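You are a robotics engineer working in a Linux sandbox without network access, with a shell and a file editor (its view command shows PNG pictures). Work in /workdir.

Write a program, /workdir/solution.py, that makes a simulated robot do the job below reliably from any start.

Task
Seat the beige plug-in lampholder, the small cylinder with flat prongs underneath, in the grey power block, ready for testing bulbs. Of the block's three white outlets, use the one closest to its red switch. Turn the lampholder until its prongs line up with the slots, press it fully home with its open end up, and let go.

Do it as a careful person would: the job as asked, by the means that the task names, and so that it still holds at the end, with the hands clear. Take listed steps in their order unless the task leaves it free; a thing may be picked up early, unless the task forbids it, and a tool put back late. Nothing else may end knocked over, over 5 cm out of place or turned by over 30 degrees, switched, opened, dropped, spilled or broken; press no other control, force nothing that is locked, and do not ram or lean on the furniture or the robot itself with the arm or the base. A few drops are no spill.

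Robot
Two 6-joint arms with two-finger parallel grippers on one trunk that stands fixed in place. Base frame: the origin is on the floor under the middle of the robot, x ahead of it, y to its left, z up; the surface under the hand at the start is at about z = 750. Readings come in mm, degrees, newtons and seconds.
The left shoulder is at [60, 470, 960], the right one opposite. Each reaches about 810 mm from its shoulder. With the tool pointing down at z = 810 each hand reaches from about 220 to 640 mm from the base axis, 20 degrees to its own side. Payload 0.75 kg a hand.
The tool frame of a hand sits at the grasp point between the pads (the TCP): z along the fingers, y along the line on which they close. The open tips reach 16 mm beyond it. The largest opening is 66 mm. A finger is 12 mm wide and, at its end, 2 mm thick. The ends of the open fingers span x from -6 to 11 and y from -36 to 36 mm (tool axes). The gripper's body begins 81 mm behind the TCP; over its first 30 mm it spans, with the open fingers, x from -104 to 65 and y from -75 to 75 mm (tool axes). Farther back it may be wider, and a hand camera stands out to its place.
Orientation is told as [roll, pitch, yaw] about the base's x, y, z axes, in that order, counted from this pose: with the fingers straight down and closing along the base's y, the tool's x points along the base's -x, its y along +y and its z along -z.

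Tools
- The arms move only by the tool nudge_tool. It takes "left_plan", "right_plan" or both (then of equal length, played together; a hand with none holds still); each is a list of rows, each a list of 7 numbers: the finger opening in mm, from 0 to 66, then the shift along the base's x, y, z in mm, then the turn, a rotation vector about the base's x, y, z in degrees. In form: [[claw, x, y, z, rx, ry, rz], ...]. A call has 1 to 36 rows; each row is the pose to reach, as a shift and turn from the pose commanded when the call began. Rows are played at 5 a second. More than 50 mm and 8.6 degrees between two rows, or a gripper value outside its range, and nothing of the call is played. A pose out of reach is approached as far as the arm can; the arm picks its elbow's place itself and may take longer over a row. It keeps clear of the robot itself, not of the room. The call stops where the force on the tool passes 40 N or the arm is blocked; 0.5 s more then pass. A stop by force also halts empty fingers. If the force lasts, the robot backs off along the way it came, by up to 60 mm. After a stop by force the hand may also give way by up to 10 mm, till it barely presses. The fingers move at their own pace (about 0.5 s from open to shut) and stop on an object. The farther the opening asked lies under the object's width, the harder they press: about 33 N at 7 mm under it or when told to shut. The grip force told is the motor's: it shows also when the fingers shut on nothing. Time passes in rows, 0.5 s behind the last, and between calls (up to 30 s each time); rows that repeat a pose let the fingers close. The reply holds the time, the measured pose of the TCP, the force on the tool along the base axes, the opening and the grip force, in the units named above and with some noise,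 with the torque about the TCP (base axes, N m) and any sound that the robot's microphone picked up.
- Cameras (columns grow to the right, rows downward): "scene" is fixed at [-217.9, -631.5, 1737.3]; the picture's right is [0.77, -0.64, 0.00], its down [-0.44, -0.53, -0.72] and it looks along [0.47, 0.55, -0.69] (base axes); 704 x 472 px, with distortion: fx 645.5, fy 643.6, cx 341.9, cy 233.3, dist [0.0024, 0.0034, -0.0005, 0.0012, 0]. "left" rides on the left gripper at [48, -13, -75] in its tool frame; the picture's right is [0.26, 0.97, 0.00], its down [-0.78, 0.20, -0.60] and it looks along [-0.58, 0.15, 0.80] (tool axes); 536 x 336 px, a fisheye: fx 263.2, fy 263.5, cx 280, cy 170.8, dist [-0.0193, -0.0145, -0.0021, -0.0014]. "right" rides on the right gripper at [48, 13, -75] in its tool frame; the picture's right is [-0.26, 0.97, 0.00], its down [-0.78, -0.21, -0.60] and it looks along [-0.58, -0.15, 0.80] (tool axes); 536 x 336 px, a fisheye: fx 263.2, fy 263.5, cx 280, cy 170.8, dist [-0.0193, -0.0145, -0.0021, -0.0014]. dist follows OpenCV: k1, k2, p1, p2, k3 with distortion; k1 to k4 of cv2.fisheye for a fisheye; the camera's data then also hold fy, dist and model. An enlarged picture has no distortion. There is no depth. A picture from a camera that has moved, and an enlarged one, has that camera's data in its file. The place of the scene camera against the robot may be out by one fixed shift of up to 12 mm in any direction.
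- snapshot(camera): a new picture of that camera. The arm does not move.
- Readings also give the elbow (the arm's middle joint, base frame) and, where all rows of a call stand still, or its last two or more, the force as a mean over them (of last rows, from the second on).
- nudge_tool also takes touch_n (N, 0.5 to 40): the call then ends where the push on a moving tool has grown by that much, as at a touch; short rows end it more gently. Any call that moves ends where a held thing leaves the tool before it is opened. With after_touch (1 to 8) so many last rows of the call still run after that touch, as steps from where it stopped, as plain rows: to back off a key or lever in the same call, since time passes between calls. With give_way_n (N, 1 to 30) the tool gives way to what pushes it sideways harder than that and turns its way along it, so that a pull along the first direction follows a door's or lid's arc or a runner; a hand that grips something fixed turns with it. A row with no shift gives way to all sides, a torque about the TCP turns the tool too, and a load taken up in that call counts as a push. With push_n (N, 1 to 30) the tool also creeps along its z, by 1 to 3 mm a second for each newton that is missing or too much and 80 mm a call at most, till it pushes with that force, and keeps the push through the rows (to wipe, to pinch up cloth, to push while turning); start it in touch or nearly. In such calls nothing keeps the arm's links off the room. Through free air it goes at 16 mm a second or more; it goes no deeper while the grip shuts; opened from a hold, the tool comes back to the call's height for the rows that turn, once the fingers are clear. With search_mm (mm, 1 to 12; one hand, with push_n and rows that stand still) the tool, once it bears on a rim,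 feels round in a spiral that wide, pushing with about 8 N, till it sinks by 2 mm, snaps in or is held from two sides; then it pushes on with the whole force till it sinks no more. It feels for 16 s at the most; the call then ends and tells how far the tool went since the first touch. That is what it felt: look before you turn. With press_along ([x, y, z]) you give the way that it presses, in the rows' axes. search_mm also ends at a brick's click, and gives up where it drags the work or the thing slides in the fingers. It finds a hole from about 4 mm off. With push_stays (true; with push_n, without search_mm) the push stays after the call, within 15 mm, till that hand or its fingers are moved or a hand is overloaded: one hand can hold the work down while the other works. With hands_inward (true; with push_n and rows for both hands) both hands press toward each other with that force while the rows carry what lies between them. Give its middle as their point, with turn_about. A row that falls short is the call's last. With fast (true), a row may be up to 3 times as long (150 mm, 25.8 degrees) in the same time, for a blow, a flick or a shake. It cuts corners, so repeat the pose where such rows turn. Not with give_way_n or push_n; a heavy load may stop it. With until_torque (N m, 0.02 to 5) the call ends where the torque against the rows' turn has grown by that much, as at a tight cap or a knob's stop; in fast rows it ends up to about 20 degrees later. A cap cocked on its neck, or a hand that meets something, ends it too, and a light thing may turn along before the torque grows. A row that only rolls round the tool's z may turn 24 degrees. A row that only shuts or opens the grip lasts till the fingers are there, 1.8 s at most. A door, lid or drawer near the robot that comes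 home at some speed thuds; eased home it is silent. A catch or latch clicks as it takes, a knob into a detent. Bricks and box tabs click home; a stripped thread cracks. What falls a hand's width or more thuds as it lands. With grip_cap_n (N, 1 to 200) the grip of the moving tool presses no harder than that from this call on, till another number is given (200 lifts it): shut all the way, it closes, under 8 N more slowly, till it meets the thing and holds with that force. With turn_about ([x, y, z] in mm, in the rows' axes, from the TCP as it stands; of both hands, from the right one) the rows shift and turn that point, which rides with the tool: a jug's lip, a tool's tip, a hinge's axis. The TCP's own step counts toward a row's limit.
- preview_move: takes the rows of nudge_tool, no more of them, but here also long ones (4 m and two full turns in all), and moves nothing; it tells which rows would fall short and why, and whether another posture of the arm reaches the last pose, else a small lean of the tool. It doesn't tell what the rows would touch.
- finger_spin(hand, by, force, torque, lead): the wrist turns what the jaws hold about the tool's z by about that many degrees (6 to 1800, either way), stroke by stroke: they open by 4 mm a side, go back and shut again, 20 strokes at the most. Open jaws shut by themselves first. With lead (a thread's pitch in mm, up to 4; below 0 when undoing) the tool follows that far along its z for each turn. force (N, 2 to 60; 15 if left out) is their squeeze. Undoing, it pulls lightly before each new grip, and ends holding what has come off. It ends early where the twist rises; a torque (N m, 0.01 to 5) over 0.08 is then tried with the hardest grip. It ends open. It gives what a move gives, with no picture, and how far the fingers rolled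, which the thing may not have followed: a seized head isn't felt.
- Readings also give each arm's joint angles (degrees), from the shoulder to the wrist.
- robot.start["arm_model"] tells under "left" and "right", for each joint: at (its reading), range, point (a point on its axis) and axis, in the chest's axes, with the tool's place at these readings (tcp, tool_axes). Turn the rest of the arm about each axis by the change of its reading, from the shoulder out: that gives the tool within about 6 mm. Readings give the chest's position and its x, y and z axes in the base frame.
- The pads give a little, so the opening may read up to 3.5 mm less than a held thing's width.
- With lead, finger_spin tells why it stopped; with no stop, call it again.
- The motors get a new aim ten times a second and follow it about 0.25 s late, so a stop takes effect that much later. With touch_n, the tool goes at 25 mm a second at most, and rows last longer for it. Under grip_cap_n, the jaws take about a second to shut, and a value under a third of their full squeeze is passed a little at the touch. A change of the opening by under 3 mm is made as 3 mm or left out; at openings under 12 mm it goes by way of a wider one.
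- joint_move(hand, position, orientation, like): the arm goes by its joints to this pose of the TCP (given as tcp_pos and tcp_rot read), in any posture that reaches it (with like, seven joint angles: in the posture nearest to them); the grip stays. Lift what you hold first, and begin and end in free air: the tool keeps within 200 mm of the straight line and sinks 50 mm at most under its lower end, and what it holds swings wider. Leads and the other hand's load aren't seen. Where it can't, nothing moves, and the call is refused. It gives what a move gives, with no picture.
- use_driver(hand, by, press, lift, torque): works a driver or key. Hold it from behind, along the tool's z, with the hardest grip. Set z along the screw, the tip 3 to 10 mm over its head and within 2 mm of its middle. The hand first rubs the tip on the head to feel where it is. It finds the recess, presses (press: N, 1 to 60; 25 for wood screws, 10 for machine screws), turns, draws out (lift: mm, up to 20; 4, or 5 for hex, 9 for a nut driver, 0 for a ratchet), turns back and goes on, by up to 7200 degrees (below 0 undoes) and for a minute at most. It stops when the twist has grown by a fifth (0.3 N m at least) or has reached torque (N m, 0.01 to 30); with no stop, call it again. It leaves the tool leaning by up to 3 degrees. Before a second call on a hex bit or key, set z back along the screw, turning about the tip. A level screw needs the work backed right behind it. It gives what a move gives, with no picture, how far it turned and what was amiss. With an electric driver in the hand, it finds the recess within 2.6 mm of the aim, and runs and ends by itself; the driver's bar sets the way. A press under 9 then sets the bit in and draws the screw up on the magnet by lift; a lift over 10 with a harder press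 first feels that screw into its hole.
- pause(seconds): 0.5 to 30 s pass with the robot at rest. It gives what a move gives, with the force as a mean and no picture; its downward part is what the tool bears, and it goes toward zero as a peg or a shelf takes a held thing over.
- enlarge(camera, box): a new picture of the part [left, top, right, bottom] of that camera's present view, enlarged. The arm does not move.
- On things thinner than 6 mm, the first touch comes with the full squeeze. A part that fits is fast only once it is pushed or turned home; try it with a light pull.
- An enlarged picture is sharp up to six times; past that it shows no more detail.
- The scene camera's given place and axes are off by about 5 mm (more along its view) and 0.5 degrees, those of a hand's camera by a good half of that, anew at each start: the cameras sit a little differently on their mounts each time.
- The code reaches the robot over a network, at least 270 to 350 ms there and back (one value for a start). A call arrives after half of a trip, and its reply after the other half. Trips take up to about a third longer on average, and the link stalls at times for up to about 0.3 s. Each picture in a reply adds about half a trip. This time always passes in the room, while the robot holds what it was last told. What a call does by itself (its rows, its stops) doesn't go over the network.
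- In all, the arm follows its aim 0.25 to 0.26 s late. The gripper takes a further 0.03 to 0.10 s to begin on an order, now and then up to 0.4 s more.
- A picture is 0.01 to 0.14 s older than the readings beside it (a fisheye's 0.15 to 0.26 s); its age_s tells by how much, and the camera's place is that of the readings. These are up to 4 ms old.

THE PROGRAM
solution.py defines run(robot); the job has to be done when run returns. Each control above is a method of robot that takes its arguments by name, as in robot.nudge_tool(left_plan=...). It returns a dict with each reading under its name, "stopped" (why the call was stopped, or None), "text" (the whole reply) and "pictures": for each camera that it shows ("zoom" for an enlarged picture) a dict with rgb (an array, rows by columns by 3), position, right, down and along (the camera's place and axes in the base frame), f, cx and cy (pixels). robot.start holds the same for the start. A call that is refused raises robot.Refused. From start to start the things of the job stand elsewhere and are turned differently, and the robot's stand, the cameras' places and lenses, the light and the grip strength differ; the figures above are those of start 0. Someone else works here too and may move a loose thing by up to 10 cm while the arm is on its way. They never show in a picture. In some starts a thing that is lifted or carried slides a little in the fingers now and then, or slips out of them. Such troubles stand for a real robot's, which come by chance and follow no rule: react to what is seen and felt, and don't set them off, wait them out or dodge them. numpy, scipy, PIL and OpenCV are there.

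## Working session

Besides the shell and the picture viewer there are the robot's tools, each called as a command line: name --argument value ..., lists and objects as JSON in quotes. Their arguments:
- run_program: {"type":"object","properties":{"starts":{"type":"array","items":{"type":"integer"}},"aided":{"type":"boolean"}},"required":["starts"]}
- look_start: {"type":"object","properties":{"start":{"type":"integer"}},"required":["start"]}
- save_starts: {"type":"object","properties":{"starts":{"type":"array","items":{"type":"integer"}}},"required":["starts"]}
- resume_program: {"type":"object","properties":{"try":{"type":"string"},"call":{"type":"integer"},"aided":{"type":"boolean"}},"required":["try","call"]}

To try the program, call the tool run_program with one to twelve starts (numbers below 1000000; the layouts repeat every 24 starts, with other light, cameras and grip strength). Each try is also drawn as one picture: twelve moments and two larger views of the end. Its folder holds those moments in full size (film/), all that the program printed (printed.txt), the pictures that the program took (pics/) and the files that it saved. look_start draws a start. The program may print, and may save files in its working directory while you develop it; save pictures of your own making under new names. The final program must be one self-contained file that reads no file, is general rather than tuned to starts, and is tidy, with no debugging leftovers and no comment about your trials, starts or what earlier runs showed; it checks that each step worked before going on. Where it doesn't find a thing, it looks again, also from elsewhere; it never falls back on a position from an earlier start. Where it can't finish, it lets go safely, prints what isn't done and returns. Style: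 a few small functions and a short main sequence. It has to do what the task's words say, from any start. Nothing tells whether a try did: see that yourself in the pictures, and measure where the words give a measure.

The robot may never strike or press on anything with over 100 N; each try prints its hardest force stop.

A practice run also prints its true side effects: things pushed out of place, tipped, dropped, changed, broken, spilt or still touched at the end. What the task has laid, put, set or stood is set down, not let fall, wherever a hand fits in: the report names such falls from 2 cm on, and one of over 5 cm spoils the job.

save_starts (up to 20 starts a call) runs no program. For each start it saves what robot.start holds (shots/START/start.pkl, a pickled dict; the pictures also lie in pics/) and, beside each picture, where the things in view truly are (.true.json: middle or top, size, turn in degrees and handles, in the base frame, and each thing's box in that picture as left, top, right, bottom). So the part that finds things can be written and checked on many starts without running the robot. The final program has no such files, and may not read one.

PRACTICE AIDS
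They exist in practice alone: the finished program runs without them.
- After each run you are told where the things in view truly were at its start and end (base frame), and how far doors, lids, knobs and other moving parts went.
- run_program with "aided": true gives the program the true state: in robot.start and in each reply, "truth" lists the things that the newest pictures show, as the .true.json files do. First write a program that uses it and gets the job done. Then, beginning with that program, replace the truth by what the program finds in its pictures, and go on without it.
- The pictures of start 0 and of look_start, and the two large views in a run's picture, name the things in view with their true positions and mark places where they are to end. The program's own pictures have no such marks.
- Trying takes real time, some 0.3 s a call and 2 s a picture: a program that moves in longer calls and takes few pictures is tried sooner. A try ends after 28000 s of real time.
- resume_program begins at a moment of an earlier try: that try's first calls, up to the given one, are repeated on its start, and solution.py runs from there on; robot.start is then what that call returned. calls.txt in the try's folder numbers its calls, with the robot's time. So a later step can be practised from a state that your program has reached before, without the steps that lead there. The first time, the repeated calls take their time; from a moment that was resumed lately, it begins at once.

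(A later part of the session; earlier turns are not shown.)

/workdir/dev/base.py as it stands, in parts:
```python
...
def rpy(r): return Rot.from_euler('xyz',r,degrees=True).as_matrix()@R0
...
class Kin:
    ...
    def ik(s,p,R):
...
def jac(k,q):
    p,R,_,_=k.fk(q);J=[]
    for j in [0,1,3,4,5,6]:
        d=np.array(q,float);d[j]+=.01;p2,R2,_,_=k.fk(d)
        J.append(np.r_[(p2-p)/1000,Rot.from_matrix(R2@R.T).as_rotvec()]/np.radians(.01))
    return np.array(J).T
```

run_program --starts '[0,1]' --aided true

```text
start 0: the program ran to its end; ended at 127 s after 64 calls; force stops 0; side effects: none; picture: runs/008_start0/film.png
truly, at the start (base frame, mm): plug-in lampholder middle [311.0, -73.0, 778.0], turned 176.0 degrees; right bench outlet middle [490.0, -95.0, 781.0], turned -90.0 degrees; dimmer knob middle [490.0, -263.0, 797.0], turned to 135.0 degrees (shut -135.0, open 135.0); pliers middle [433.0, -299.0, 758.0], turned 88.0 degrees; power block switch middle [490.0, -192.0, 794.0], turned to -12.0 degrees (shut -12.0, open 12.0); insulating tape middle [500.0, -372.0, 759.0], turned -90.0 degrees; reset button middle [480.0, -134.0, 792.0], slid to -0.0 (shut 0.0, open 3.0); test button middle [500.0, -134.0, 792.0], slid to -0.0 (shut 0.0, open 3.0); cross screwdriver middle [595.0, -275.0, 765.0], turned -84.0 degrees; battery cap middle [575.0, 23.0, 759.0], turned 99.0 degrees; outlet tester middle [578.0, 109.0, 763.0], turned -107.0 degrees; voltage pen middle [585.0, -50.0, 759.0], turned 99.0 degrees; sponge middle [600.0, -570.0, 816.0]; chrome cover plate middle [700.0, -130.0, 760.0], turned -90.0 degrees
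truly, at the end (base frame, mm): plug-in lampholder middle [311.0, -73.0, 778.0], turned 176.0 degrees; right bench outlet middle [490.0, -95.0, 781.0], turned -90.0 degrees; reset button middle [480.0, -134.0, 792.0], slid to -0.0 (shut 0.0, open 3.0); test button middle [500.0, -134.0, 792.0], slid to -0.0 (shut 0.0, open 3.0); power block switch middle [490.0, -192.0, 794.0], turned to -12.0 degrees (shut -12.0, open 12.0); voltage pen button middle [588.0, -64.0, 770.0], slid to -0.0 (shut 0.0, open 2.0); voltage pen middle [585.0, -50.0, 759.0], turned 99.0 degrees; dimmer knob middle [490.0, -263.0, 797.0], turned to 135.0 degrees (shut -135.0, open 135.0); battery cap middle [575.0, 23.0, 759.0], turned 99.0 degrees; cross screwdriver middle [595.0, -275.0, 765.0], turned -84.0 degrees; pliers middle [433.0, -299.0, 758.0], turned 88.0 degrees; chrome cover plate middle [700.0, -130.0, 760.0], turned -90.0 degrees; outlet tester middle [578.0, 109.0, 763.0], turned -107.0 degrees; insulating tape middle [500.0, -372.0, 759.0], turned -90.0 degrees; fourth lampholder middle [529.0, 403.0, 767.0], turned to 0.0 degrees (shut -2.0, open 2.0); extension cord middle [442.0, 488.0, 754.0]
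truly, parts that move: dimmer knob turns from -135 (shut) to 135 (open) degrees: 135 at the start, 135 to 135 on the way, 135 at the end; power block switch turns from -12 (shut) to 12 (open) degrees: -12 at the start, -12 to -12 on the way, -12 at the end; reset button slides from 0 (shut) to 3 (open) mm: -0 at the start, -0 to -0 on the way, -0 at the end; test button slides from 0 (shut) to 3 (open) mm: -0 at the start, -0 to -0 on the way, -0 at the end; fourth lampholder turns from -2 (shut) to 2 (open) degrees: 0 at the start, 0 to 0 on the way, 0 at the end; voltage pen button slides from 0 (shut) to 2 (open) mm: -0 at the start, -0 to -0 on the way, -0 at the end
0, 32.8, 91.5] w 66.0 None []
right cmd [498.  -91.4 895.3] [ -3.1 -50.6  14.9] got [494.4, -94.4, 886.7] [-3.8, -49.5, 15.2] F [-11.9, -11.8, 3.8] q [50.8, 30.6, 0.0, 94.2, -67.7, 32.3, 89.9] w 66.0 None []
right cmd [500.6 -90.2 893.7] [ -4.2 -50.8  16.5] got [496.8, -93.5, 884.6] [-5.1, -49.8, 17.1] F [-10.3, -10.9, 4.1] q [50.6, 31.1, 0.0, 94.1, -69.2, 31.9, 90.0] w 66.0 None []
right cmd [503.2 -89.1 892.1] [ -5.2 -50.9  18.2] got [499.2, -92.3, 883.8] [-5.4, -50.0, 18.1] F [-10.2, -11.5, 4.3] q [50.4, 31.5, 0.0, 93.8, -69.7, 31.3, 89.7] w 66.0 None []
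right cmd [505.8 -88.  890.4] [ -6.3 -51.   19.8] got [501.2, -90.3, 882.0] [-6.8, -50.0, 19.8] F [-10.9, -10.9, 3.9] q [50.3, 32.1, 0.0, 93.1, -70.0, 31.3, 88.8] w 66.0 None []
right cmd [503.2 -89.1 892.1] [ -5.2 -50.9  18.2] got [500.5, -90.1, 880.7] [-5.9, -49.7, 18.8] F [-2.6, -4.7, 0.3] q [50.3, 32.1, 0.0, 93.0, -69.0, 31.2, 88.5] w 66.0 None []
right cmd [500.6 -90.2 893.7] [ -4.2 -50.8  16.5] got [500.3, -91.5, 880.3] [-5.1, -49.5, 17.3] F [3.1, 1.8, -1.6] q [50.3, 32.2, 0.0, 93.0, -68.5, 31.6, 89.0] w 66.0 None []
right cmd [498.  -91.4 895.3] [ -3.1 -50.6  14.9] got [498.4, -93.3, 877.6] [-4.3, -49.1, 15.9] F [10.1, 9.7, -2.5] q [50.4, 32.1, 0.0, 93.4, -68.2, 31.8, 89.9] w 66.0 None []
right cmd [495.4 -92.6 896.9] [ -2.  -50.4  13.2] got [494.8, -94.1, 876.1] [-4.0, -48.8, 14.7] F [6.9, 7.2, -4.4] q [50.8, 32.1, 0.0, 93.7, -67.8, 32.5, 90.7] w 66.0 None []
right cmd [492.7 -93.8 898.5] [ -1.  -50.2  11.6] got [492.1, -95.8, 873.2] [-3.1, -48.1, 13.2] F [11.8, 13.5, -7.4] q [50.9, 32.0, 0.0, 94.0, -66.8, 32.7, 91.0] w 66.0 None []
right cmd [490. -95. 900.] [  0. -50.  10.] got [489.6, -97.5, 876.4] [-2.2, -47.8, 11.8] F [12.2, 13.5, -7.7] q [51.0, 31.2, 0.0, 94.5, -65.7, 33.1, 91.0] w 66.0 None []
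right cmd [487.3 -96.2 901.5] [  1.  -49.8   8.4] got [486.9, -98.3, 876.7] [-1.1, -47.8, 10.0] F [12.9, 13.3, -7.1] q [51.3, 30.9, 0.0, 94.9, -65.7, 33.5, 92.4] w 66.0 None []
right cmd [484.5 -97.5 903. ] [  2.  -49.5   6.9] got [484.8, -99.4, 878.7] [-0.5, -47.5, 8.9] F [11.6, 11.9, -7.4] q [51.4, 30.4, 0.0, 95.2, -64.8, 33.8, 92.4] w 66.0 None []
right cmd [481.8 -98.8 904.4] [  2.9 -49.2   5.3] got [481.2, -102.3, 880.2] [0.4, -47.4, 7.3] F [10.4, 11.9, -7.4] q [51.6, 29.7, 0.0, 96.2, -65.0, 34.1, 93.9] w 66.0 None []
right cmd [ 479.  -100.1  905.8] [  3.8 -48.9   3.8] got [478.1, -103.3, 880.3] [0.9, -46.9, 6.0] F [10.3, 10.9, -7.5] q [51.9, 29.5, 0.0, 96.2, -63.9, 34.9, 93.9] w 66.0 None []

start 1: the program ran to its end; ended at 125 s after 64 calls; force stops 0; side effects: none; picture: runs/008_start1/film.png
truly, at the start (base frame, mm): plug-in lampholder middle [225.0, -52.0, 778.0], turned 27.0 degrees; right bench outlet middle [490.0, -45.0, 781.0], turned -90.0 degrees; dimmer knob middle [490.0, -213.0, 797.0], turned to 135.0 degrees (shut -135.0, open 135.0); power block switch middle [490.0, -142.0, 794.0], turned to -12.0 degrees (shut -12.0, open 12.0); reset button middle [480.0, -84.0, 792.0], slid to -0.0 (shut 0.0, open 3.0); pliers middle [433.0, -249.0, 758.0], turned 88.0 degrees; test button middle [500.0, -84.0, 792.0], slid to -0.0 (shut 0.0, open 3.0); insulating tape middle [500.0, -322.0, 759.0], turned -90.0 degrees; cross screwdriver middle [595.0, -225.0, 765.0], turned -84.0 degrees; battery cap middle [575.0, 73.0, 759.0], turned 99.0 degrees; voltage pen middle [585.0, 0.0, 759.0], turned 99.0 degrees; outlet tester middle [578.0, 159.0, 763.0], turned -107.0 degrees; chrome cover plate middle [700.0, -80.0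, 760.0], turned -90.0 degrees; sponge middle [600.0, -520.0, 816.0]
truly, at the end (base frame, mm): plug-in lampholder middle [225.0, -52.0, 778.0], turned 27.0 degrees; right bench outlet middle [490.0, -45.0, 781.0], turned -90.0 degrees; reset button middle [480.0, -84.0, 792.0], slid to -0.0 (shut 0.0, open 3.0); power block switch middle [490.0, -142.0, 794.0], turned to -12.0 degrees (shut -12.0, open 12.0); test button middle [500.0, -84.0, 792.0], slid to -0.0 (shut 0.0, open 3.0); dimmer knob middle [490.0, -213.0, 797.0], turned to 135.0 degrees (shut -135.0, open 135.0); voltage pen button middle [588.0, -14.0, 770.0], slid to -0.0 (shut 0.0, open 2.0); cross screwdriver middle [595.0, -225.0, 765.0], turned -84.0 degrees; voltage pen middle [585.0, 0.0, 759.0], turned 99.0 degrees; pliers middle [433.0, -249.0, 758.0], turned 88.0 degrees; battery cap middle [575.0, 73.0, 759.0], turned 99.0 degrees; insulating tape middle [500.0, -322.0, 759.0], turned -90.0 degrees; chrome cover plate middle [700.0, -80.0, 760.0], turned -90.0 degrees; outlet tester middle [578.0, 159.0, 763.0], turned -107.0 degrees; fourth lampholder middle [529.0, 453.0, 767.0], turned to 0.0 degrees (shut -2.0, open 2.0); warm white globe bulb middle [855.0, -127.0, 802.0], turned 180.0 degrees
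truly, parts that move: dimmer knob turns from -135 (shut) to 135 (open) degrees: 135 at the start, 135 to 135 on the way, 135 at the end; power block switch turns from -12 (shut) to 12 (open) degrees: -12 at the start, -12 to -12 on the way, -12 at the end; reset button slides from 0 (shut) to 3 (open) mm: -0 at the start, -0 to -0 on the way, -0 at the end; test button slides from 0 (shut) to 3 (open) mm: -0 at the start, -0 to -0 on the way, -0 at the end; fourth lampholder turns from -2 (shut) to 2 (open) degrees: 0 at the start, 0 to 0 on the way, 0 at the end; voltage pen button slides from 0 (shut) to 2 (open) mm: -0 at the start, -0 to -0 on the way, -0 at the end
67.4, 33.0, 90.6] w 65.9 None []
right cmd [498.  -91.4 895.3] [ -3.1 -50.6  14.9] got [493.5, -94.0, 887.6] [-3.7, -49.7, 15.2] F [-9.1, -9.3, 4.3] q [50.9, 30.5, 0.0, 94.4, -68.3, 32.4, 90.5] w 65.9 None []
right cmd [500.6 -90.2 893.7] [ -4.2 -50.8  16.5] got [496.6, -93.5, 885.2] [-4.2, -49.8, 16.1] F [-10.2, -9.8, 3.7] q [50.6, 31.0, 0.0, 94.2, -68.9, 31.7, 90.3] w 65.9 None []
right cmd [503.2 -89.1 892. ] [ -5.2 -50.9  18.2] got [499.6, -92.3, 884.2] [-6.0, -49.8, 18.5] F [-9.9, -11.4, 2.7] q [50.4, 31.6, 0.0, 93.4, -69.0, 31.7, 88.8] w 65.9 None []
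right cmd [505.8 -88.  890.4] [ -6.3 -51.   19.8] got [502.3, -91.3, 881.7] [-6.6, -50.0, 19.7] F [-11.0, -11.5, 4.3] q [50.2, 32.1, 0.0, 93.2, -69.9, 31.0, 88.7] w 65.9 None []
right cmd [503.2 -89.1 892. ] [ -5.2 -50.9  18.2] got [501.9, -91.4, 880.7] [-6.0, -49.7, 18.9] F [-2.8, -5.2, 1.3] q [50.1, 32.2, 0.0, 93.0, -69.2, 31.1, 88.6] w 65.9 None []
right cmd [500.6 -90.2 893.7] [ -4.2 -50.8  16.5] got [500.3, -91.3, 880.4] [-5.3, -49.7, 17.4] F [7.7, 6.2, -1.6] q [50.4, 32.2, 0.0, 93.0, -69.0, 31.7, 89.5] w 65.9 None []
right cmd [498.  -91.4 895.3] [ -3.1 -50.6  14.9] got [497.6, -92.6, 877.3] [-4.7, -49.1, 16.2] F [7.3, 6.5, -3.8] q [50.6, 32.2, 0.0, 93.4, -68.1, 32.0, 89.8] w 65.9 None []
right cmd [495.4 -92.6 896.9] [ -2.  -50.4  13.2] got [494.5, -94.4, 874.4] [-4.1, -48.6, 14.9] F [10.9, 10.6, -6.7] q [50.8, 32.1, 0.0, 93.8, -67.7, 32.3, 90.6] w 65.9 None []
right cmd [492.7 -93.8 898.5] [ -1.  -50.2  11.6] got [490.9, -95.7, 873.5] [-3.5, -48.4, 13.6] F [12.0, 12.5, -7.4] q [51.1, 31.9, 0.0, 94.3, -67.5, 32.9, 91.6] w 65.9 None []
right cmd [490. -95. 900.] [ -0. -50.  10.] got [488.4, -97.4, 875.4] [-2.1, -47.8, 11.4] F [11.6, 11.5, -7.5] q [51.2, 31.3, 0.0, 94.6, -65.9, 33.3, 91.6] w 65.9 None []
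right cmd [487.3 -96.2 901.5] [  1.  -49.8   8.4] got [485.7, -98.4, 877.3] [-1.6, -47.7, 10.7] F [10.8, 12.5, -7.3] q [51.4, 30.8, 0.0, 95.1, -65.7, 33.5, 91.9] w 65.9 None []
right cmd [484.5 -97.5 903. ] [  2.  -49.5   6.9] got [483.2, -100.4, 878.5] [-0.5, -47.8, 8.7] F [11.0, 13.7, -5.9] q [51.6, 30.2, 0.0, 95.7, -65.8, 33.9, 93.6] w 65.9 None []
right cmd [481.8 -98.8 904.4] [  2.9 -49.2   5.3] got [480.4, -101.8, 879.5] [0.2, -47.4, 7.6] F [9.4, 10.3, -7.0] q [51.8, 29.8, 0.0, 96.2, -65.1, 34.3, 93.9] w 65.9 None []
right cmd [ 479.  -100.1  905.8] [  3.8 -48.9   3.8] got [477.9, -102.8, 881.8] [0.8, -47.1, 6.2] F [10.4, 11.0, -8.1] q [52.0, 29.3, 0.0, 96.3, -64.1, 34.9, 94.0] w 65.9 None []
```

```bash
cd /workdir; python3 -c "import matplotlib; print(matplotlib.__version__)"; cat > t.py <<'E'
exec(open('dev/base.py').read())
import glob
np.set_printoptions(precision=2,suppress=True,linewidth=200)
s=pickle.load(open('shots/0/start.pkl','rb'));k=Kin(s,'right')
J=[0,1,3,4,5,6]
for d in sorted(glob.glob('runs/*'))[-2:]:
    L=pickle.load(open(d+'/log.pkl','rb'));D=[];T=[]
    for qc,o in L:
        q=np.array(o['right_joint angles']);qi=min(k.ik(np.array(o['right_tcp_pos']),rpy(o['right_tcp_rot'])),key=lambda x:abs(x-q).sum())
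        tau=jac(k,q).T@np.r_[o['right_contact_force'],o['right_moment']]
        print(o['time'],qc[J]-L[0][0][J],'lag',(qc-q)[J],(qc-qi)[J][:3],'tau',tau)
        D.append((qc-q)[J]);T.append(tau)
    D=np.array(D);T=np.array(T)
    for j in range(6):
        c=np.polyfit(np.radians(D[:,j]),T[:,j],1);print(j,c,np.std(T[:,j]-np.polyval(c,np.radians(D[:,j]))))
E
python3 t.py
```

```text
7.4 [0. 0. 0. 0. 0. 0.] lag [ 0.08 -0.31 -0.03 -0.33 -0.22 -0.01] [ 0.06 -0.31 -0.06] tau [-0.61 -2.38 -1.74 -0.35  0.33  0.07]
8.5 [ 0.2 -0.5  0.4  0.6  0.4  0.6] lag [ 0.18 -0.81  0.17 -0.43  0.08  0.59] [ 0.18 -0.82  0.16] tau [ 0.24 -0.87 -1.2  -0.35 -0.58 -0.09]
10.4 [ 0.2 -0.5  0.4  0.6  0.4  0.6] lag [ 0.18 -0.81  0.07 -0.43 -0.02  0.59] [ 0.15 -0.83  0.11] tau [-0.43 -0.9  -1.13 -0.45 -0.34 -0.14]
11.4 [ 0.4 -1.   0.8  1.2  0.8  1.2] lag [ 0.18 -1.31 -0.03 -0.13  0.28  0.19] [ 0.14 -1.33 -0.03] tau [ 0.41  0.09 -2.59 -0.68 -1.29 -0.13]
13.4 [ 0.4 -1.   0.8  1.2  0.8  1.2] lag [ 0.18 -1.31 -0.13 -0.13  0.28  0.19] [ 0.12 -1.29 -0.13] tau [ 1.01 -0.22 -2.27 -0.51 -1.28 -0.09]
14.4 [ 0.6 -1.5  1.2  1.8  1.2  1.8] lag [-0.02 -1.81  0.17 -0.23 -0.02  0.29] [ 0.   -1.84  0.23] tau [ 1.14  0.9  -2.57 -0.63 -1.87 -0.17]
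16.3 [ 0.6 -1.5  1.2  1.8  1.2  1.8] lag [-0.02 -1.71  0.07 -0.23 -0.02  0.29] [-0.02 -1.82  0.21] tau [ 0.94  1.   -2.01 -0.52 -1.64 -0.16]
17.4 [ 0.8 -2.   1.6  2.4  1.6  2.4] lag [ 0.08 -2.21 -0.03  0.07 -0.02  0.19] [ 0.1  -2.25 -0.05] tau [ 1.19  1.91 -2.52 -0.59 -2.18 -0.16]
19.2 [ 0.8 -2.   1.6  2.4  1.6  2.4] lag [ 0.08 -2.21 -0.13 -0.03 -0.12  0.19] [ 0.03 -2.24 -0.07] tau [ 0.58  1.98 -1.93 -0.49 -1.78 -0.13]
20.3 [ 1.  -2.5  2.   3.   2.   3. ] lag [ 0.18 -2.61  0.07 -0.13  0.18  0.59] [ 0.13 -2.62  0.16] tau [ 1.25  2.34 -2.19 -0.49 -2.17 -0.13]
22.1 [ 1.  -2.5  2.   3.   2.   3. ] lag [ 0.18 -2.51  0.07 -0.33  0.18  0.59] [ 0.14 -2.52  0.06] tau [ 1.11  2.72 -1.82 -0.4  -2.09 -0.12]
23.2 [ 1.2 -3.   2.4  3.6  2.4  3.6] lag [ 0.18 -2.61  0.17  0.27  0.18 -0.11] [ 0.13 -2.61  0.06] tau [ 1.47  2.5  -2.9  -0.57 -2.58 -0.1 ]
25.2 [ 1.2 -3.   2.4  3.6  2.4  3.6] lag [ 0.08 -2.51  0.07  0.27  0.08 -0.11] [ 0.11 -2.53 -0.03] tau [ 1.45  2.79 -2.58 -0.54 -2.51 -0.12]
26.3 [ 1.  -2.5  2.   3.   2.   3. ] lag [-0.12 -2.01 -0.33 -0.73 -0.32  0.59] [-0.1  -2.07 -0.29] tau [-0.3   2.73  1.47  0.52  0.21  0.16]
28.1 [ 1.  -2.5  2.   3.   2.   3. ] lag [-0.12 -2.01 -0.33 -0.73 -0.32  0.59] [-0.1  -2.01 -0.28] tau [ 0.35  2.34  0.97  0.5  -0.13  0.19]
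29.2 [ 0.8 -2.   1.6  2.4  1.6  2.4] lag [-0.02 -1.51 -0.63 -0.33 -0.02 -0.01] [-0.06 -1.49 -0.62] tau [0.09 1.13 1.18 0.37 0.41 0.05]
31.2 [ 0.8 -2.   1.6  2.4  1.6  2.4] lag [-0.02 -1.41 -0.63 -0.23  0.08 -0.01] [-0.04 -1.48 -0.57] tau [-0.23  0.87  0.98  0.28  0.5   0.07]
32.4 [ 0.6 -1.5  1.2  1.8  1.2  1.8] lag [-0.12 -0.91 -0.53 -0.63 -0.12  0.49] [-0.18 -0.95 -0.59] tau [-1.22  0.35  3.39  0.69  1.64  0.04]
34.4 [ 0.6 -1.5  1.2  1.8  1.2  1.8] lag [-0.12 -1.01 -0.43 -0.53 -0.12  0.49] [-0.13 -0.9  -0.59] tau [-0.89 -0.06  2.12  0.51  1.05  0.1 ]
35.7 [ 0.4 -1.   0.8  1.2  0.8  1.2] lag [-0.12 -0.51 -0.43 -0.63 -0.32 -0.01] [-0.12 -0.48 -0.42] tau [-0.86 -0.86  3.38  0.82  2.11  0.15]
37.6 [ 0.4 -1.   0.8  1.2  0.8  1.2] lag [-0.12 -0.51 -0.33 -0.43 -0.32  0.09] [-0.16 -0.55 -0.28] tau [-0.8  -1.02  2.56  0.61  1.75  0.12]
38.6 [ 0.2 -0.5  0.4  0.6  0.4  0.6] lag [-0.12 -0.21 -0.63 -0.53 -0.12 -0.11] [-0.14 -0.23 -0.65] tau [-1.26  0.14  3.9   0.7   1.97 -0.01]
40.5 [ 0.2 -0.5  0.4  0.6  0.4  0.6] lag [-0.12 -0.41 -0.43 -0.63 -0.12  0.49] [-0.09 -0.42 -0.37] tau [-1.56 -0.21  3.46  0.62  1.88  0.01]
41.8 [0. 0. 0. 0. 0. 0.] lag [-0.22 -0.21 -0.73  0.27 -0.12 -0.31] [-0.23 -0.25 -0.73] tau [-0.55 -0.89  2.35  0.41  1.58 -0.03]
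43.6 [0. 0. 0. 0. 0. 0.] lag [-0.12 -0.31 -0.63  0.17 -0.12 -0.31] [-0.17 -0.29 -0.68] tau [-0.48 -0.46  2.33  0.32  1.35 -0.1 ]
44.7 [-0.2  0.5 -0.4 -0.6 -0.4 -0.6] lag [-0.22 -0.11 -0.93 -0.53 -0.22 -0.01] [-0.27 -0.17 -0.89] tau [-1.27 -1.04  3.18  0.72  2.13  0.15]
46.6 [-0.2  0.5 -0.4 -0.6 -0.4 -0.6] lag [-0.12 -0.21 -0.83 -0.53 -0.12  0.09] [-0.12 -0.17 -0.85] tau [-1.23 -1.21  2.74  0.59  1.94  0.11]
47.7 [-0.4  1.  -0.8 -1.2 -0.8 -1.2] lag [-0.22 -0.31 -0.93  0.07 -0.22 -0.51] [-0.25 -0.35 -0.81] tau [-0.88 -0.63  3.58  0.85  2.05  0.13]
49.6 [-0.4  1.  -0.8 -1.2 -0.8 -1.2] lag [-0.22 -0.41 -0.73 -0.03 -0.12 -0.31] [-0.23 -0.39 -0.62] tau [-1.24 -0.34  3.43  0.54  1.84 -0.06]
50.7 [-0.6  1.5 -1.2 -1.8 -1.2 -1.8] lag [-0.12 -0.31 -0.63 -0.83 -0.12  0.49] [-0.08 -0.35 -0.68] tau [-0.88 -0.82  3.76  0.57  2.21 -0.09]
52.6 [-0.6  1.5 -1.2 -1.8 -1.2 -1.8] lag [-0.02 -0.41 -0.53 -0.83 -0.02  0.49] [-0.04 -0.37 -0.62] tau [-0.72 -1.01  2.1   0.32  1.53 -0.04]
53.7 [-0.8  2.  -1.6 -2.4 -1.6 -2.4] lag [-0.12 -0.31 -0.93  0.07 -0.12 -0.21] [-0.13 -0.37 -0.86] tau [-1.26 -1.    3.23  0.67  2.12  0.07]
55.6 [-0.8  2.  -1.6 -2.4 -1.6 -2.4] lag [-0.12 -0.41 -0.83  0.07 -0.12 -0.21] [-0.1  -0.39 -0.8 ] tau [-1.   -1.29  2.42  0.5   1.8   0.07]
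56.8 [-1.   2.5 -2.  -3.  -2.  -3. ] lag [-0.12 -0.21 -1.03 -0.03  0.08 -0.51] [-0.07 -0.18 -1.02] tau [-1.55 -1.13  3.21  0.66  2.18  0.1 ]
58.6 [-1.   2.5 -2.  -3.  -2.  -3. ] lag [-0.12 -0.21 -0.83 -0.03  0.08 -0.51] [-0.08 -0.25 -0.83] tau [-0.99 -1.35  2.48  0.54  1.75  0.11]
59.7 [-1.2  3.  -2.4 -3.6 -2.4 -3.6] lag [-0.22 -0.31 -0.73 -0.33 -0.32 -0.21] [-0.29 -0.34 -0.69] tau [-1.04 -0.91  3.32  0.77  1.98  0.14]
61.6 [-1.2  3.  -2.4 -3.6 -2.4 -3.6] lag [-0.22 -0.31 -0.63 -0.33 -0.22 -0.21] [-0.26 -0.36 -0.64] tau [-0.77 -2.06  2.09  0.5   1.7   0.13]
62.6 [-1.   2.5 -2.  -3.  -2.  -3. ] lag [-0.02 -0.81 -0.23 -0.73  0.18  0.69] [-0.07 -0.89 -0.26] tau [-0.78  0.13  1.36  0.14  0.47 -0.08]
64.5 [-1.   2.5 -2.  -3.  -2.  -3. ] lag [-0.02 -0.91 -0.23 -0.83  0.08  0.69] [-0.07 -0.93 -0.13] tau [-0.5   0.13  1.03  0.11  0.27 -0.05]
65.6 [-0.8  2.  -1.6 -2.4 -1.6 -2.4] lag [ 0.18 -1.41  0.17 -0.63  0.18  0.79] [ 0.15 -1.37  0.17] tau [ 0.01  0.47 -0.61 -0.26 -0.64 -0.12]
67.5 [-0.8  2.  -1.6 -2.4 -1.6 -2.4] lag [ 0.18 -1.41  0.17 -0.73  0.18  0.79] [ 0.14 -1.35  0.08] tau [-0.22 -0.   -0.94 -0.32 -0.55 -0.11]
68.7 [-0.6  1.5 -1.2 -1.8 -1.2 -1.8] lag [ 0.28 -1.81  0.17 -0.33  0.38  0.49] [ 0.29 -1.86  0.19] tau [ 0.71  0.16 -3.46 -0.55 -1.88  0.07]
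70.6 [-0.6  1.5 -1.2 -1.8 -1.2 -1.8] lag [ 0.18 -1.81 -0.03  0.07  0.28  0.09] [ 0.23 -1.82 -0.03] tau [ 1.06  0.37 -2.76 -0.39 -1.73  0.06]
71.7 [-0.4  1.  -0.8 -1.2 -0.8 -1.2] lag [ 0.08 -2.31  0.27 -0.13  0.08  0.29] [ 0.05 -2.29  0.31] tau [ 0.94  1.51 -1.63 -0.43 -1.56 -0.15]
73.6 [-0.4  1.  -0.8 -1.2 -0.8 -1.2] lag [ 0.08 -2.21  0.27 -0.33 -0.02  0.29] [ 0.06 -2.24  0.28] tau [ 0.93  1.79 -1.13 -0.29 -1.42 -0.12]
74.7 [-0.2  0.5 -0.4 -0.6 -0.4 -0.6] lag [ 0.18 -2.71  0.37 -0.53  0.28  0.59] [ 0.18 -2.72  0.36] tau [ 1.48  2.56 -2.99 -0.36 -2.42  0.09]
76.5 [-0.2  0.5 -0.4 -0.6 -0.4 -0.6] lag [ 0.18 -2.61  0.17 -0.43  0.28  0.29] [ 0.14 -2.63  0.19] tau [ 1.3   2.32 -2.97 -0.42 -2.18  0.05]
77.7 [0. 0. 0. 0. 0. 0.] lag [ 0.28 -2.41  0.27 -1.03  0.28  1.19] [ 0.29 -2.47  0.33] tau [ 1.45  2.67 -3.02 -0.55 -2.48 -0.04]
79.6 [0. 0. 0. 0. 0. 0.] lag [ 0.28 -2.41  0.27 -1.03  0.18  1.19] [ 0.24 -2.43  0.3 ] tau [ 1.3   2.56 -2.25 -0.36 -2.1  -0.01]
80.7 [ 0.2 -0.5  0.4  0.6  0.4  0.6] lag [ 0.18 -2.61  0.27 -0.43  0.28  0.39] [ 0.21 -2.67  0.26] tau [ 1.17  2.25 -3.39 -0.57 -2.59  0.02]
82.5 [ 0.2 -0.5  0.4  0.6  0.4  0.6] lag [ 0.18 -2.61  0.17 -0.43  0.28  0.39] [ 0.17 -2.63  0.21] tau [ 0.92  2.29 -2.95 -0.5  -2.33  0.01]
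83.6 [ 0.4 -1.   0.8  1.2  0.8  1.2] lag [ 0.28 -2.61  0.37 -0.73  0.38  0.99] [ 0.28 -2.69  0.43] tau [ 1.12  2.54 -2.74 -0.55 -2.41 -0.07]
85.5 [ 0.4 -1.   0.8  1.2  0.8  1.2] lag [ 0.18 -2.61  0.27 -0.73  0.08  0.89] [ 0.22 -2.6   0.38] tau [ 1.17  2.81 -1.78 -0.31 -2.07 -0.04]
86.8 [ 0.6 -1.5  1.2  1.8  1.2  1.8] lag [ 0.28 -2.41 -0.23  0.07  0.48  0.09] [ 0.28 -2.43 -0.14] tau [ 1.38  2.68 -2.45 -0.42 -2.28 -0.03]
88.7 [ 0.6 -1.5  1.2  1.8  1.2  1.8] lag [ 0.28 -2.31 -0.23 -0.03  0.38  0.09] [ 0.27 -2.32 -0.25] tau [ 1.19  3.55 -1.13 -0.17 -1.98 -0.05]
89.8 [ 0.8 -2.   1.6  2.4  1.6  2.4] lag [ 0.18 -2.71  0.17 -0.43  0.08  0.69] [ 0.21 -2.66  0.1 ] tau [ 1.16  2.76 -2.2  -0.47 -2.28 -0.12]
91.6 [ 0.8 -2.   1.6  2.4  1.6  2.4] lag [ 0.18 -2.51  0.07 -0.43  0.08  0.59] [ 0.14 -2.57  0.02] tau [ 1.32  2.96 -1.86 -0.36 -2.2  -0.11]
93.5 [ 0.8 -2.   1.6  2.4  1.6  2.4] lag [ 0.08 -2.51 -0.03 -0.43  0.08  0.59] [ 0.13 -2.5  -0.02] tau [ 1.11  3.   -1.59 -0.32 -2.03 -0.12]
96.4 [ 0.8 -2.   1.6  2.4  1.6  2.4] lag [ 0.08 -2.41 -0.03 -0.43 -0.02  0.59] [ 0.12 -2.39 -0.12] tau [ 1.54  2.69 -1.22 -0.18 -1.85 -0.08]
101.3 [ 0.8 -2.   1.6  2.4  1.6  2.4] lag [ 0.08 -2.31 -0.13 -0.43 -0.02  0.59] [ 0.07 -2.26 -0.15] tau [ 0.84  2.62 -0.88 -0.16 -1.48 -0.08]
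110.2 [ 0.8 -2.   1.6  2.4  1.6  2.4] lag [ 0.08 -2.01 -0.13 -0.53 -0.12  0.59] [ 0.05 -2.08 -0.18] tau [ 1.13  1.87 -0.58 -0.08 -1.16 -0.06]
127.1 [ 0.8 -2.   1.6  2.4  1.6  2.4] lag [-0.02 -1.71 -0.23 -0.53 -0.12  0.49] [ 0.03 -1.73 -0.2 ] tau [ 0.21  1.48 -0.23 -0.09 -0.6  -0.08]
0 [297.61  -0.02] 0.5915909338359122
1 [-92.54  -1.56] 0.5353039096186898
2 [-311.64   -1.23] 1.0777217186484938
3 [-6.52 -0.05] 0.4917728683003195
4 [-345.62   -0.24] 1.247162938695218
5 [-5.05  0.01] 0.09339512698060681
7.1 [0. 0. 0. 0. 0. 0.] lag [ 0.08 -0.3  -0.19 -0.09  0.16  0.06] [ 0.06 -0.34 -0.22] tau [-0.22 -1.91 -0.82 -0.31  0.24 -0.09]
8.2 [ 0.2 -0.5  0.4  0.6  0.4  0.6] lag [ 0.18 -0.8   0.11 -0.39  0.36  0.66] [ 0.23 -0.8   0.  ] tau [ 0.23 -0.39 -1.64 -0.36 -0.85 -0.02]
10.1 [ 0.2 -0.5  0.4  0.6  0.4  0.6] lag [ 0.18 -0.8   0.01 -0.39  0.36  0.46] [ 0.22 -0.85  0.05] tau [ 0.14 -1.89 -2.84 -0.54 -0.77  0.04]
11.1 [ 0.4 -1.   0.8  1.2  0.8  1.2] lag [ 0.18 -1.4   0.21 -0.49  0.06  0.56] [ 0.2  -1.39  0.23] tau [ 0.03 -0.17 -2.38 -0.62 -1.14 -0.1 ]
13.0 [ 0.4 -1.   0.8  1.2  0.8  1.2] lag [ 0.18 -1.3   0.11 -0.49  0.06  0.56] [ 0.17 -1.35  0.09] tau [ 0.28  0.08 -1.46 -0.37 -0.89 -0.07]
14.1 [ 0.6 -1.5  1.2  1.8  1.2  1.8] lag [ 0.18 -1.8   0.11 -0.29  0.26  0.86] [ 0.22 -1.85  0.1 ] tau [ 0.74  1.08 -2.7  -0.67 -1.81 -0.15]
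15.9 [ 0.6 -1.5  1.2  1.8  1.2  1.8] lag [ 0.18 -1.8   0.01 -0.29  0.26  0.86] [ 0.19 -1.83  0.08] tau [ 1.2   1.36 -2.18 -0.51 -1.77 -0.14]
17.1 [ 0.8 -2.   1.6  2.4  1.6  2.4] lag [ 0.08 -2.3   0.31 -0.29 -0.04  0.46] [ 0.09 -2.27  0.29] tau [ 1.17  1.83 -2.46 -0.59 -2.07 -0.17]
18.9 [ 0.8 -2.   1.6  2.4  1.6  2.4] lag [ 0.08 -2.2   0.21 -0.39 -0.14  0.46] [ 0.09 -2.21  0.12] tau [ 1.15  1.69 -2.35 -0.5  -1.97 -0.1 ]
19.9 [ 1.  -2.5  2.   3.   2.   3. ] lag [ 0.08 -2.5   0.01  0.21  0.16  0.06] [ 0.14 -2.46 -0.02] tau [ 1.27  2.06 -3.1  -0.63 -2.44 -0.07]
21.8 [ 1.  -2.5  2.   3.   2.   3. ] lag [ 0.08 -2.4  -0.09  0.21  0.16  0.06] [ 0.11 -2.38 -0.07] tau [ 1.22  2.61 -1.63 -0.3  -1.97 -0.07]
22.9 [ 1.2 -3.   2.4  3.6  2.4  3.6] lag [ 0.18 -2.4   0.11 -0.09  0.26  0.36] [ 0.18 -2.46  0.08] tau [ 1.49  2.58 -2.7  -0.57 -2.46 -0.14]
24.7 [ 1.2 -3.   2.4  3.6  2.4  3.6] lag [ 0.18 -2.4   0.01 -0.19  0.16  0.36] [ 0.16 -2.41 -0.02] tau [ 1.35  2.2  -2.56 -0.53 -2.27 -0.13]
25.8 [ 1.  -2.5  2.   3.   2.   3. ] lag [-0.02 -1.9  -0.39 -0.09 -0.24 -0.54] [-0.06 -1.87 -0.44] tau [-0.03  2.23  0.61  0.13 -0.32 -0.03]
27.7 [ 1.  -2.5  2.   3.   2.   3. ] lag [-0.02 -1.8  -0.39 -0.19 -0.24 -0.14] [-0.08 -1.85 -0.41] tau [ 0.23  2.14  0.7   0.13 -0.2  -0.04]
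28.8 [ 0.8 -2.   1.6  2.4  1.6  2.4] lag [-0.22 -1.3  -0.79 -0.49 -0.34 -0.24] [-0.27 -1.36 -0.73] tau [0.04 1.2  1.53 0.5  0.51 0.13]
30.6 [ 0.8 -2.   1.6  2.4  1.6  2.4] lag [-0.22 -1.3  -0.69 -0.39 -0.24 -0.24] [-0.17 -1.3  -0.65] tau [0.64 1.41 1.64 0.59 0.32 0.13]
31.9 [ 0.6 -1.5  1.2  1.8  1.2  1.8] lag [-0.22 -0.8  -0.69 -0.79 -0.24  0.36] [-0.21 -0.8  -0.64] tau [-1.23  0.4   3.4   0.73  1.64  0.07]
33.9 [ 0.6 -1.5  1.2  1.8  1.2  1.8] lag [-0.22 -0.8  -0.59 -0.59 -0.24  0.36] [-0.22 -0.81 -0.58] tau [-0.7   0.47  2.82  0.72  1.19  0.13]
35.0 [ 0.4 -1.   0.8  1.2  0.8  1.2] lag [-0.12 -0.3  -0.89 -0.39 -0.04 -0.24] [-0.1  -0.27 -0.96] tau [-1.31 -0.29  2.42  0.56  1.63  0.12]
36.8 [ 0.4 -1.   0.8  1.2  0.8  1.2] lag [-0.12 -0.3  -0.79 -0.39  0.06 -0.24] [-0.1  -0.33 -0.88] tau [-0.81 -0.92  1.73  0.44  1.36  0.13]
37.9 [ 0.2 -0.5  0.4  0.6  0.4  0.6] lag [-0.32 -0.2  -0.99  0.01 -0.24 -0.64] [-0.31 -0.25 -0.92] tau [-1.14 -0.04  3.77  0.86  2.06  0.11]
39.8 [ 0.2 -0.5  0.4  0.6  0.4  0.6] lag [-0.22 -0.3  -0.79  0.01 -0.24 -0.64] [-0.23 -0.34 -0.76] tau [-1.17 -0.96  2.43  0.55  1.74  0.12]
40.8 [0. 0. 0. 0. 0. 0.] lag [-0.12 -0.3  -0.69 -0.69 -0.44  0.36] [-0.17 -0.27 -0.59] tau [-1.1  -0.79  2.96  0.65  1.83  0.1 ]
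42.6 [0. 0. 0. 0. 0. 0.] lag [-0.12 -0.3  -0.59 -0.39 -0.34  0.26] [-0.14 -0.3  -0.63] tau [-1.43 -1.42  2.01  0.41  1.66  0.09]
43.8 [-0.2  0.5 -0.4 -0.6 -0.4 -0.6] lag [-0.22 -0.2  -0.89 -0.29 -0.14 -0.14] [-0.22 -0.26 -0.9 ] tau [-1.27 -0.27  3.8   0.85  2.12  0.12]
45.6 [-0.2  0.5 -0.4 -0.6 -0.4 -0.6] lag [-0.22 -0.3  -0.79 -0.29 -0.14 -0.14] [-0.2  -0.3  -0.75] tau [-1.17 -1.04  2.49  0.55  1.78  0.1 ]
46.7 [-0.4  1.  -0.8 -1.2 -0.8 -1.2] lag [-0.22 -0.3  -0.59 -0.59 -0.44  0.46] [-0.14 -0.32 -0.56] tau [-1.3  -0.78  3.33  0.6   2.12  0.01]
48.6 [-0.4  1.  -0.8 -1.2 -0.8 -1.2] lag [-0.22 -0.4  -0.49 -0.59 -0.34  0.46] [-0.18 -0.41 -0.41] tau [-1.23 -1.03  2.67  0.48  1.82  0.02]
49.6 [-0.6  1.5 -1.2 -1.8 -1.2 -1.8] lag [-0.22 -0.2  -0.79 -0.29 -0.24 -0.04] [-0.2  -0.17 -0.87] tau [-0.94 -1.36  2.47  0.56  1.8   0.1 ]
51.5 [-0.6  1.5 -1.2 -1.8 -1.2 -1.8] lag [-0.22 -0.3  -0.69 -0.29 -0.14 -0.04] [-0.19 -0.32 -0.66] tau [-0.95 -1.07  2.62  0.57  1.77  0.1 ]
52.6 [-0.8  2.  -1.6 -2.4 -1.6 -2.4] lag [-0.12 -0.2  -0.99 -0.29  0.06 -0.44] [-0.1  -0.23 -0.89] tau [-0.83 -0.99  2.95  0.8   1.79  0.24]
54.4 [-0.8  2.  -1.6 -2.4 -1.6 -2.4] lag [-0.12 -0.4  -0.79 -0.19  0.06 -0.44] [-0.07 -0.39 -0.76] tau [-1.95 -0.97  2.93  0.66  1.9   0.16]
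55.4 [-1.   2.5 -2.  -3.  -2.  -3. ] lag [-0.12 -0.3  -0.59 -0.79 -0.34  0.46] [-0.11 -0.26 -0.62] tau [-1.47 -0.33  3.62  0.62  2.06 -0.  ]
57.3 [-1.   2.5 -2.  -3.  -2.  -3. ] lag [-0.02 -0.3  -0.49 -0.79 -0.24  0.46] [-0.05 -0.36 -0.52] tau [-0.67 -1.05  2.42  0.49  1.57  0.05]
58.4 [-1.2  3.  -2.4 -3.6 -2.4 -3.6] lag [-0.12 -0.3  -0.79 -0.49 -0.04 -0.04] [-0.06 -0.31 -0.75] tau [-1.24 -1.13  3.3   0.72  2.07  0.13]
60.2 [-1.2  3.  -2.4 -3.6 -2.4 -3.6] lag [-0.02 -0.4  -0.69 -0.19 -0.04 -0.04] [-0.07 -0.4  -0.68] tau [-1.32 -1.1   2.55  0.53  1.71  0.09]
61.4 [-1.   2.5 -2.  -3.  -2.  -3. ] lag [ 0.18 -0.9  -0.19 -0.59  0.26  0.66] [ 0.16 -0.88 -0.25] tau [-0.92 -0.41  1.15  0.09  0.54 -0.08]
63.2 [-1.   2.5 -2.  -3.  -2.  -3. ] lag [ 0.18 -0.9  -0.19 -0.59  0.16  0.66] [ 0.12 -0.9  -0.19] tau [-0.9   0.04  1.43  0.18  0.56 -0.04]
64.3 [-0.8  2.  -1.6 -2.4 -1.6 -2.4] lag [ 0.08 -1.4   0.21 -0.19  0.06  0.36] [ 0.06 -1.42  0.19] tau [ 0.14 -0.01 -2.49 -0.6  -1.23 -0.08]
66.1 [-0.8  2.  -1.6 -2.4 -1.6 -2.4] lag [ 0.08 -1.4   0.11 -0.29  0.06  0.36] [ 0.07 -1.39  0.12] tau [ 0.03  0.5  -1.74 -0.49 -0.98 -0.11]
67.1 [-0.6  1.5 -1.2 -1.8 -1.2 -1.8] lag [ 0.08 -1.9   0.21 -0.49  0.16  0.66] [ 0.09 -1.94  0.32] tau [ 0.4   1.21 -1.73 -0.44 -1.31 -0.1 ]
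69.0 [-0.6  1.5 -1.2 -1.8 -1.2 -1.8] lag [ 0.08 -1.9   0.01 -0.29  0.06  0.06] [ 0.02 -1.89  0.01] tau [ 0.79  0.54 -2.06 -0.37 -1.12 -0.01]
70.1 [-0.4  1.  -0.8 -1.2 -0.8 -1.2] lag [ 0.08 -2.3   0.21 -0.29  0.26  0.46] [ 0.1  -2.38  0.25] tau [ 0.81  2.39 -2.37 -0.52 -1.99 -0.1 ]
71.9 [-0.4  1.  -0.8 -1.2 -0.8 -1.2] lag [ 0.08 -2.3   0.11 -0.29  0.16  0.46] [ 0.12 -2.27  0.05] tau [ 0.74  2.57 -1.87 -0.41 -1.83 -0.09]
73.0 [-0.2  0.5 -0.4 -0.6 -0.4 -0.6] lag [-0.02 -2.6   0.11  0.11  0.06  0.06] [-0.03 -2.61  0.08] tau [ 1.17  2.52 -2.88 -0.55 -2.36 -0.04]
74.9 [-0.2  0.5 -0.4 -0.6 -0.4 -0.6] lag [-0.02 -2.5   0.01  0.11  0.06 -0.04] [-0.05 -2.53 -0.05] tau [ 1.37  2.5  -2.28 -0.41 -2.14 -0.06]
76.0 [0. 0. 0. 0. 0. 0.] lag [ 0.08 -2.5   0.21 -0.89  0.06  0.66] [ 0.1  -2.54  0.27] tau [ 0.8   2.72 -2.49 -0.43 -2.14 -0.01]
77.9 [0. 0. 0. 0. 0. 0.] lag [ 0.08 -2.5   0.11 -0.59  0.06  0.46] [ 0.08 -2.46  0.13] tau [ 1.43  1.93 -2.69 -0.34 -2.08  0.06]
79.0 [ 0.2 -0.5  0.4  0.6  0.4  0.6] lag [ 0.08 -2.5   0.11 -0.49  0.26  0.96] [ 0.13 -2.46  0.11] tau [ 1.58  2.6  -2.64 -0.54 -2.37 -0.12]
80.8 [ 0.2 -0.5  0.4  0.6  0.4  0.6] lag [ 0.08 -2.4  -0.09 -0.49  0.26  0.86] [ 0.12 -2.36 -0.11] tau [ 1.48  1.61 -2.92 -0.56 -2.14 -0.07]
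81.9 [ 0.4 -1.   0.8  1.2  0.8  1.2] lag [ 0.08 -2.4  -0.09  0.21  0.26 -0.14] [ 0.09 -2.49 -0.11] tau [ 1.89  1.7  -3.53 -0.45 -2.66  0.1 ]
83.7 [ 0.4 -1.   0.8  1.2  0.8  1.2] lag [ 0.08 -2.3  -0.29  0.31  0.26 -0.24] [ 0.07 -2.34 -0.28] tau [ 1.18  2.35 -2.56 -0.3  -2.23  0.08]
84.8 [ 0.6 -1.5  1.2  1.8  1.2  1.8] lag [ 0.08 -2.5  -0.19  0.11  0.26  0.16] [ 0.17 -2.48 -0.17] tau [ 1.18  2.57 -2.04 -0.42 -2.1  -0.09]
86.6 [ 0.6 -1.5  1.2  1.8  1.2  1.8] lag [ 0.08 -2.4  -0.19 -0.09  0.16  0.16] [ 0.11 -2.45 -0.22] tau [ 0.45  2.89 -1.09 -0.28 -1.56 -0.1 ]
87.7 [ 0.8 -2.   1.6  2.4  1.6  2.4] lag [ 0.08 -2.5   0.11 -0.29  0.06  0.66] [ 0.12 -2.52  0.12] tau [ 1.08  3.13 -1.99 -0.45 -2.19 -0.13]
89.5 [ 0.8 -2.   1.6  2.4  1.6  2.4] lag [ 0.08 -2.5   0.01 -0.39  0.06  0.66] [ 0.11 -2.46  0.03] tau [ 1.59  2.55 -2.11 -0.37 -1.99 -0.07]
91.5 [ 0.8 -2.   1.6  2.4  1.6  2.4] lag [ 0.08 -2.4   0.01 -0.39  0.06  0.66] [ 0.1  -2.39 -0.04] tau [ 1.32  2.21 -2.22 -0.45 -1.86 -0.09]
94.3 [ 0.8 -2.   1.6  2.4  1.6  2.4] lag [ 0.08 -2.3  -0.09 -0.39  0.06  0.66] [ 0.02 -2.35 -0.09] tau [ 1.56  2.62 -1.35 -0.24 -1.68 -0.1 ]
99.1 [ 0.8 -2.   1.6  2.4  1.6  2.4] lag [ 0.08 -2.2  -0.19 -0.39  0.06  0.56] [ 0.04 -2.22 -0.15] tau [ 0.94  2.3  -0.74 -0.12 -1.17 -0.06]
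107.9 [ 0.8 -2.   1.6  2.4  1.6  2.4] lag [ 0.08 -2.   -0.19 -0.49  0.06  0.56] [ 0.03 -2.01 -0.22] tau [ 0.87  1.83 -0.64 -0.12 -0.99 -0.07]
124.8 [ 0.8 -2.   1.6  2.4  1.6  2.4] lag [ 0.08 -1.7  -0.19 -0.49  0.06  0.56] [ 0.06 -1.68 -0.3 ] tau [ 0.61  1.33 -0.3  -0.05 -0.67 -0.06]
0 [290.24   0.14] 0.7894908021784791
1 [-89.18  -1.43] 0.5125558225015845
2 [-326.74   -1.71] 0.9485534520355479
3 [-31.54  -0.2 ] 0.4868999355148928
4 [-322.56   -0.32] 1.2051797594270033
5 [-9.72  0.04] 0.0730976347075139Traceback (most recent call last):
  File "<string>", line 1, in <module>
    import matplotlib; print(matplotlib.__version__)
    ^^^^^^^^^^^^^^^^^
ModuleNotFoundError: No module named 'matplotlib'
```

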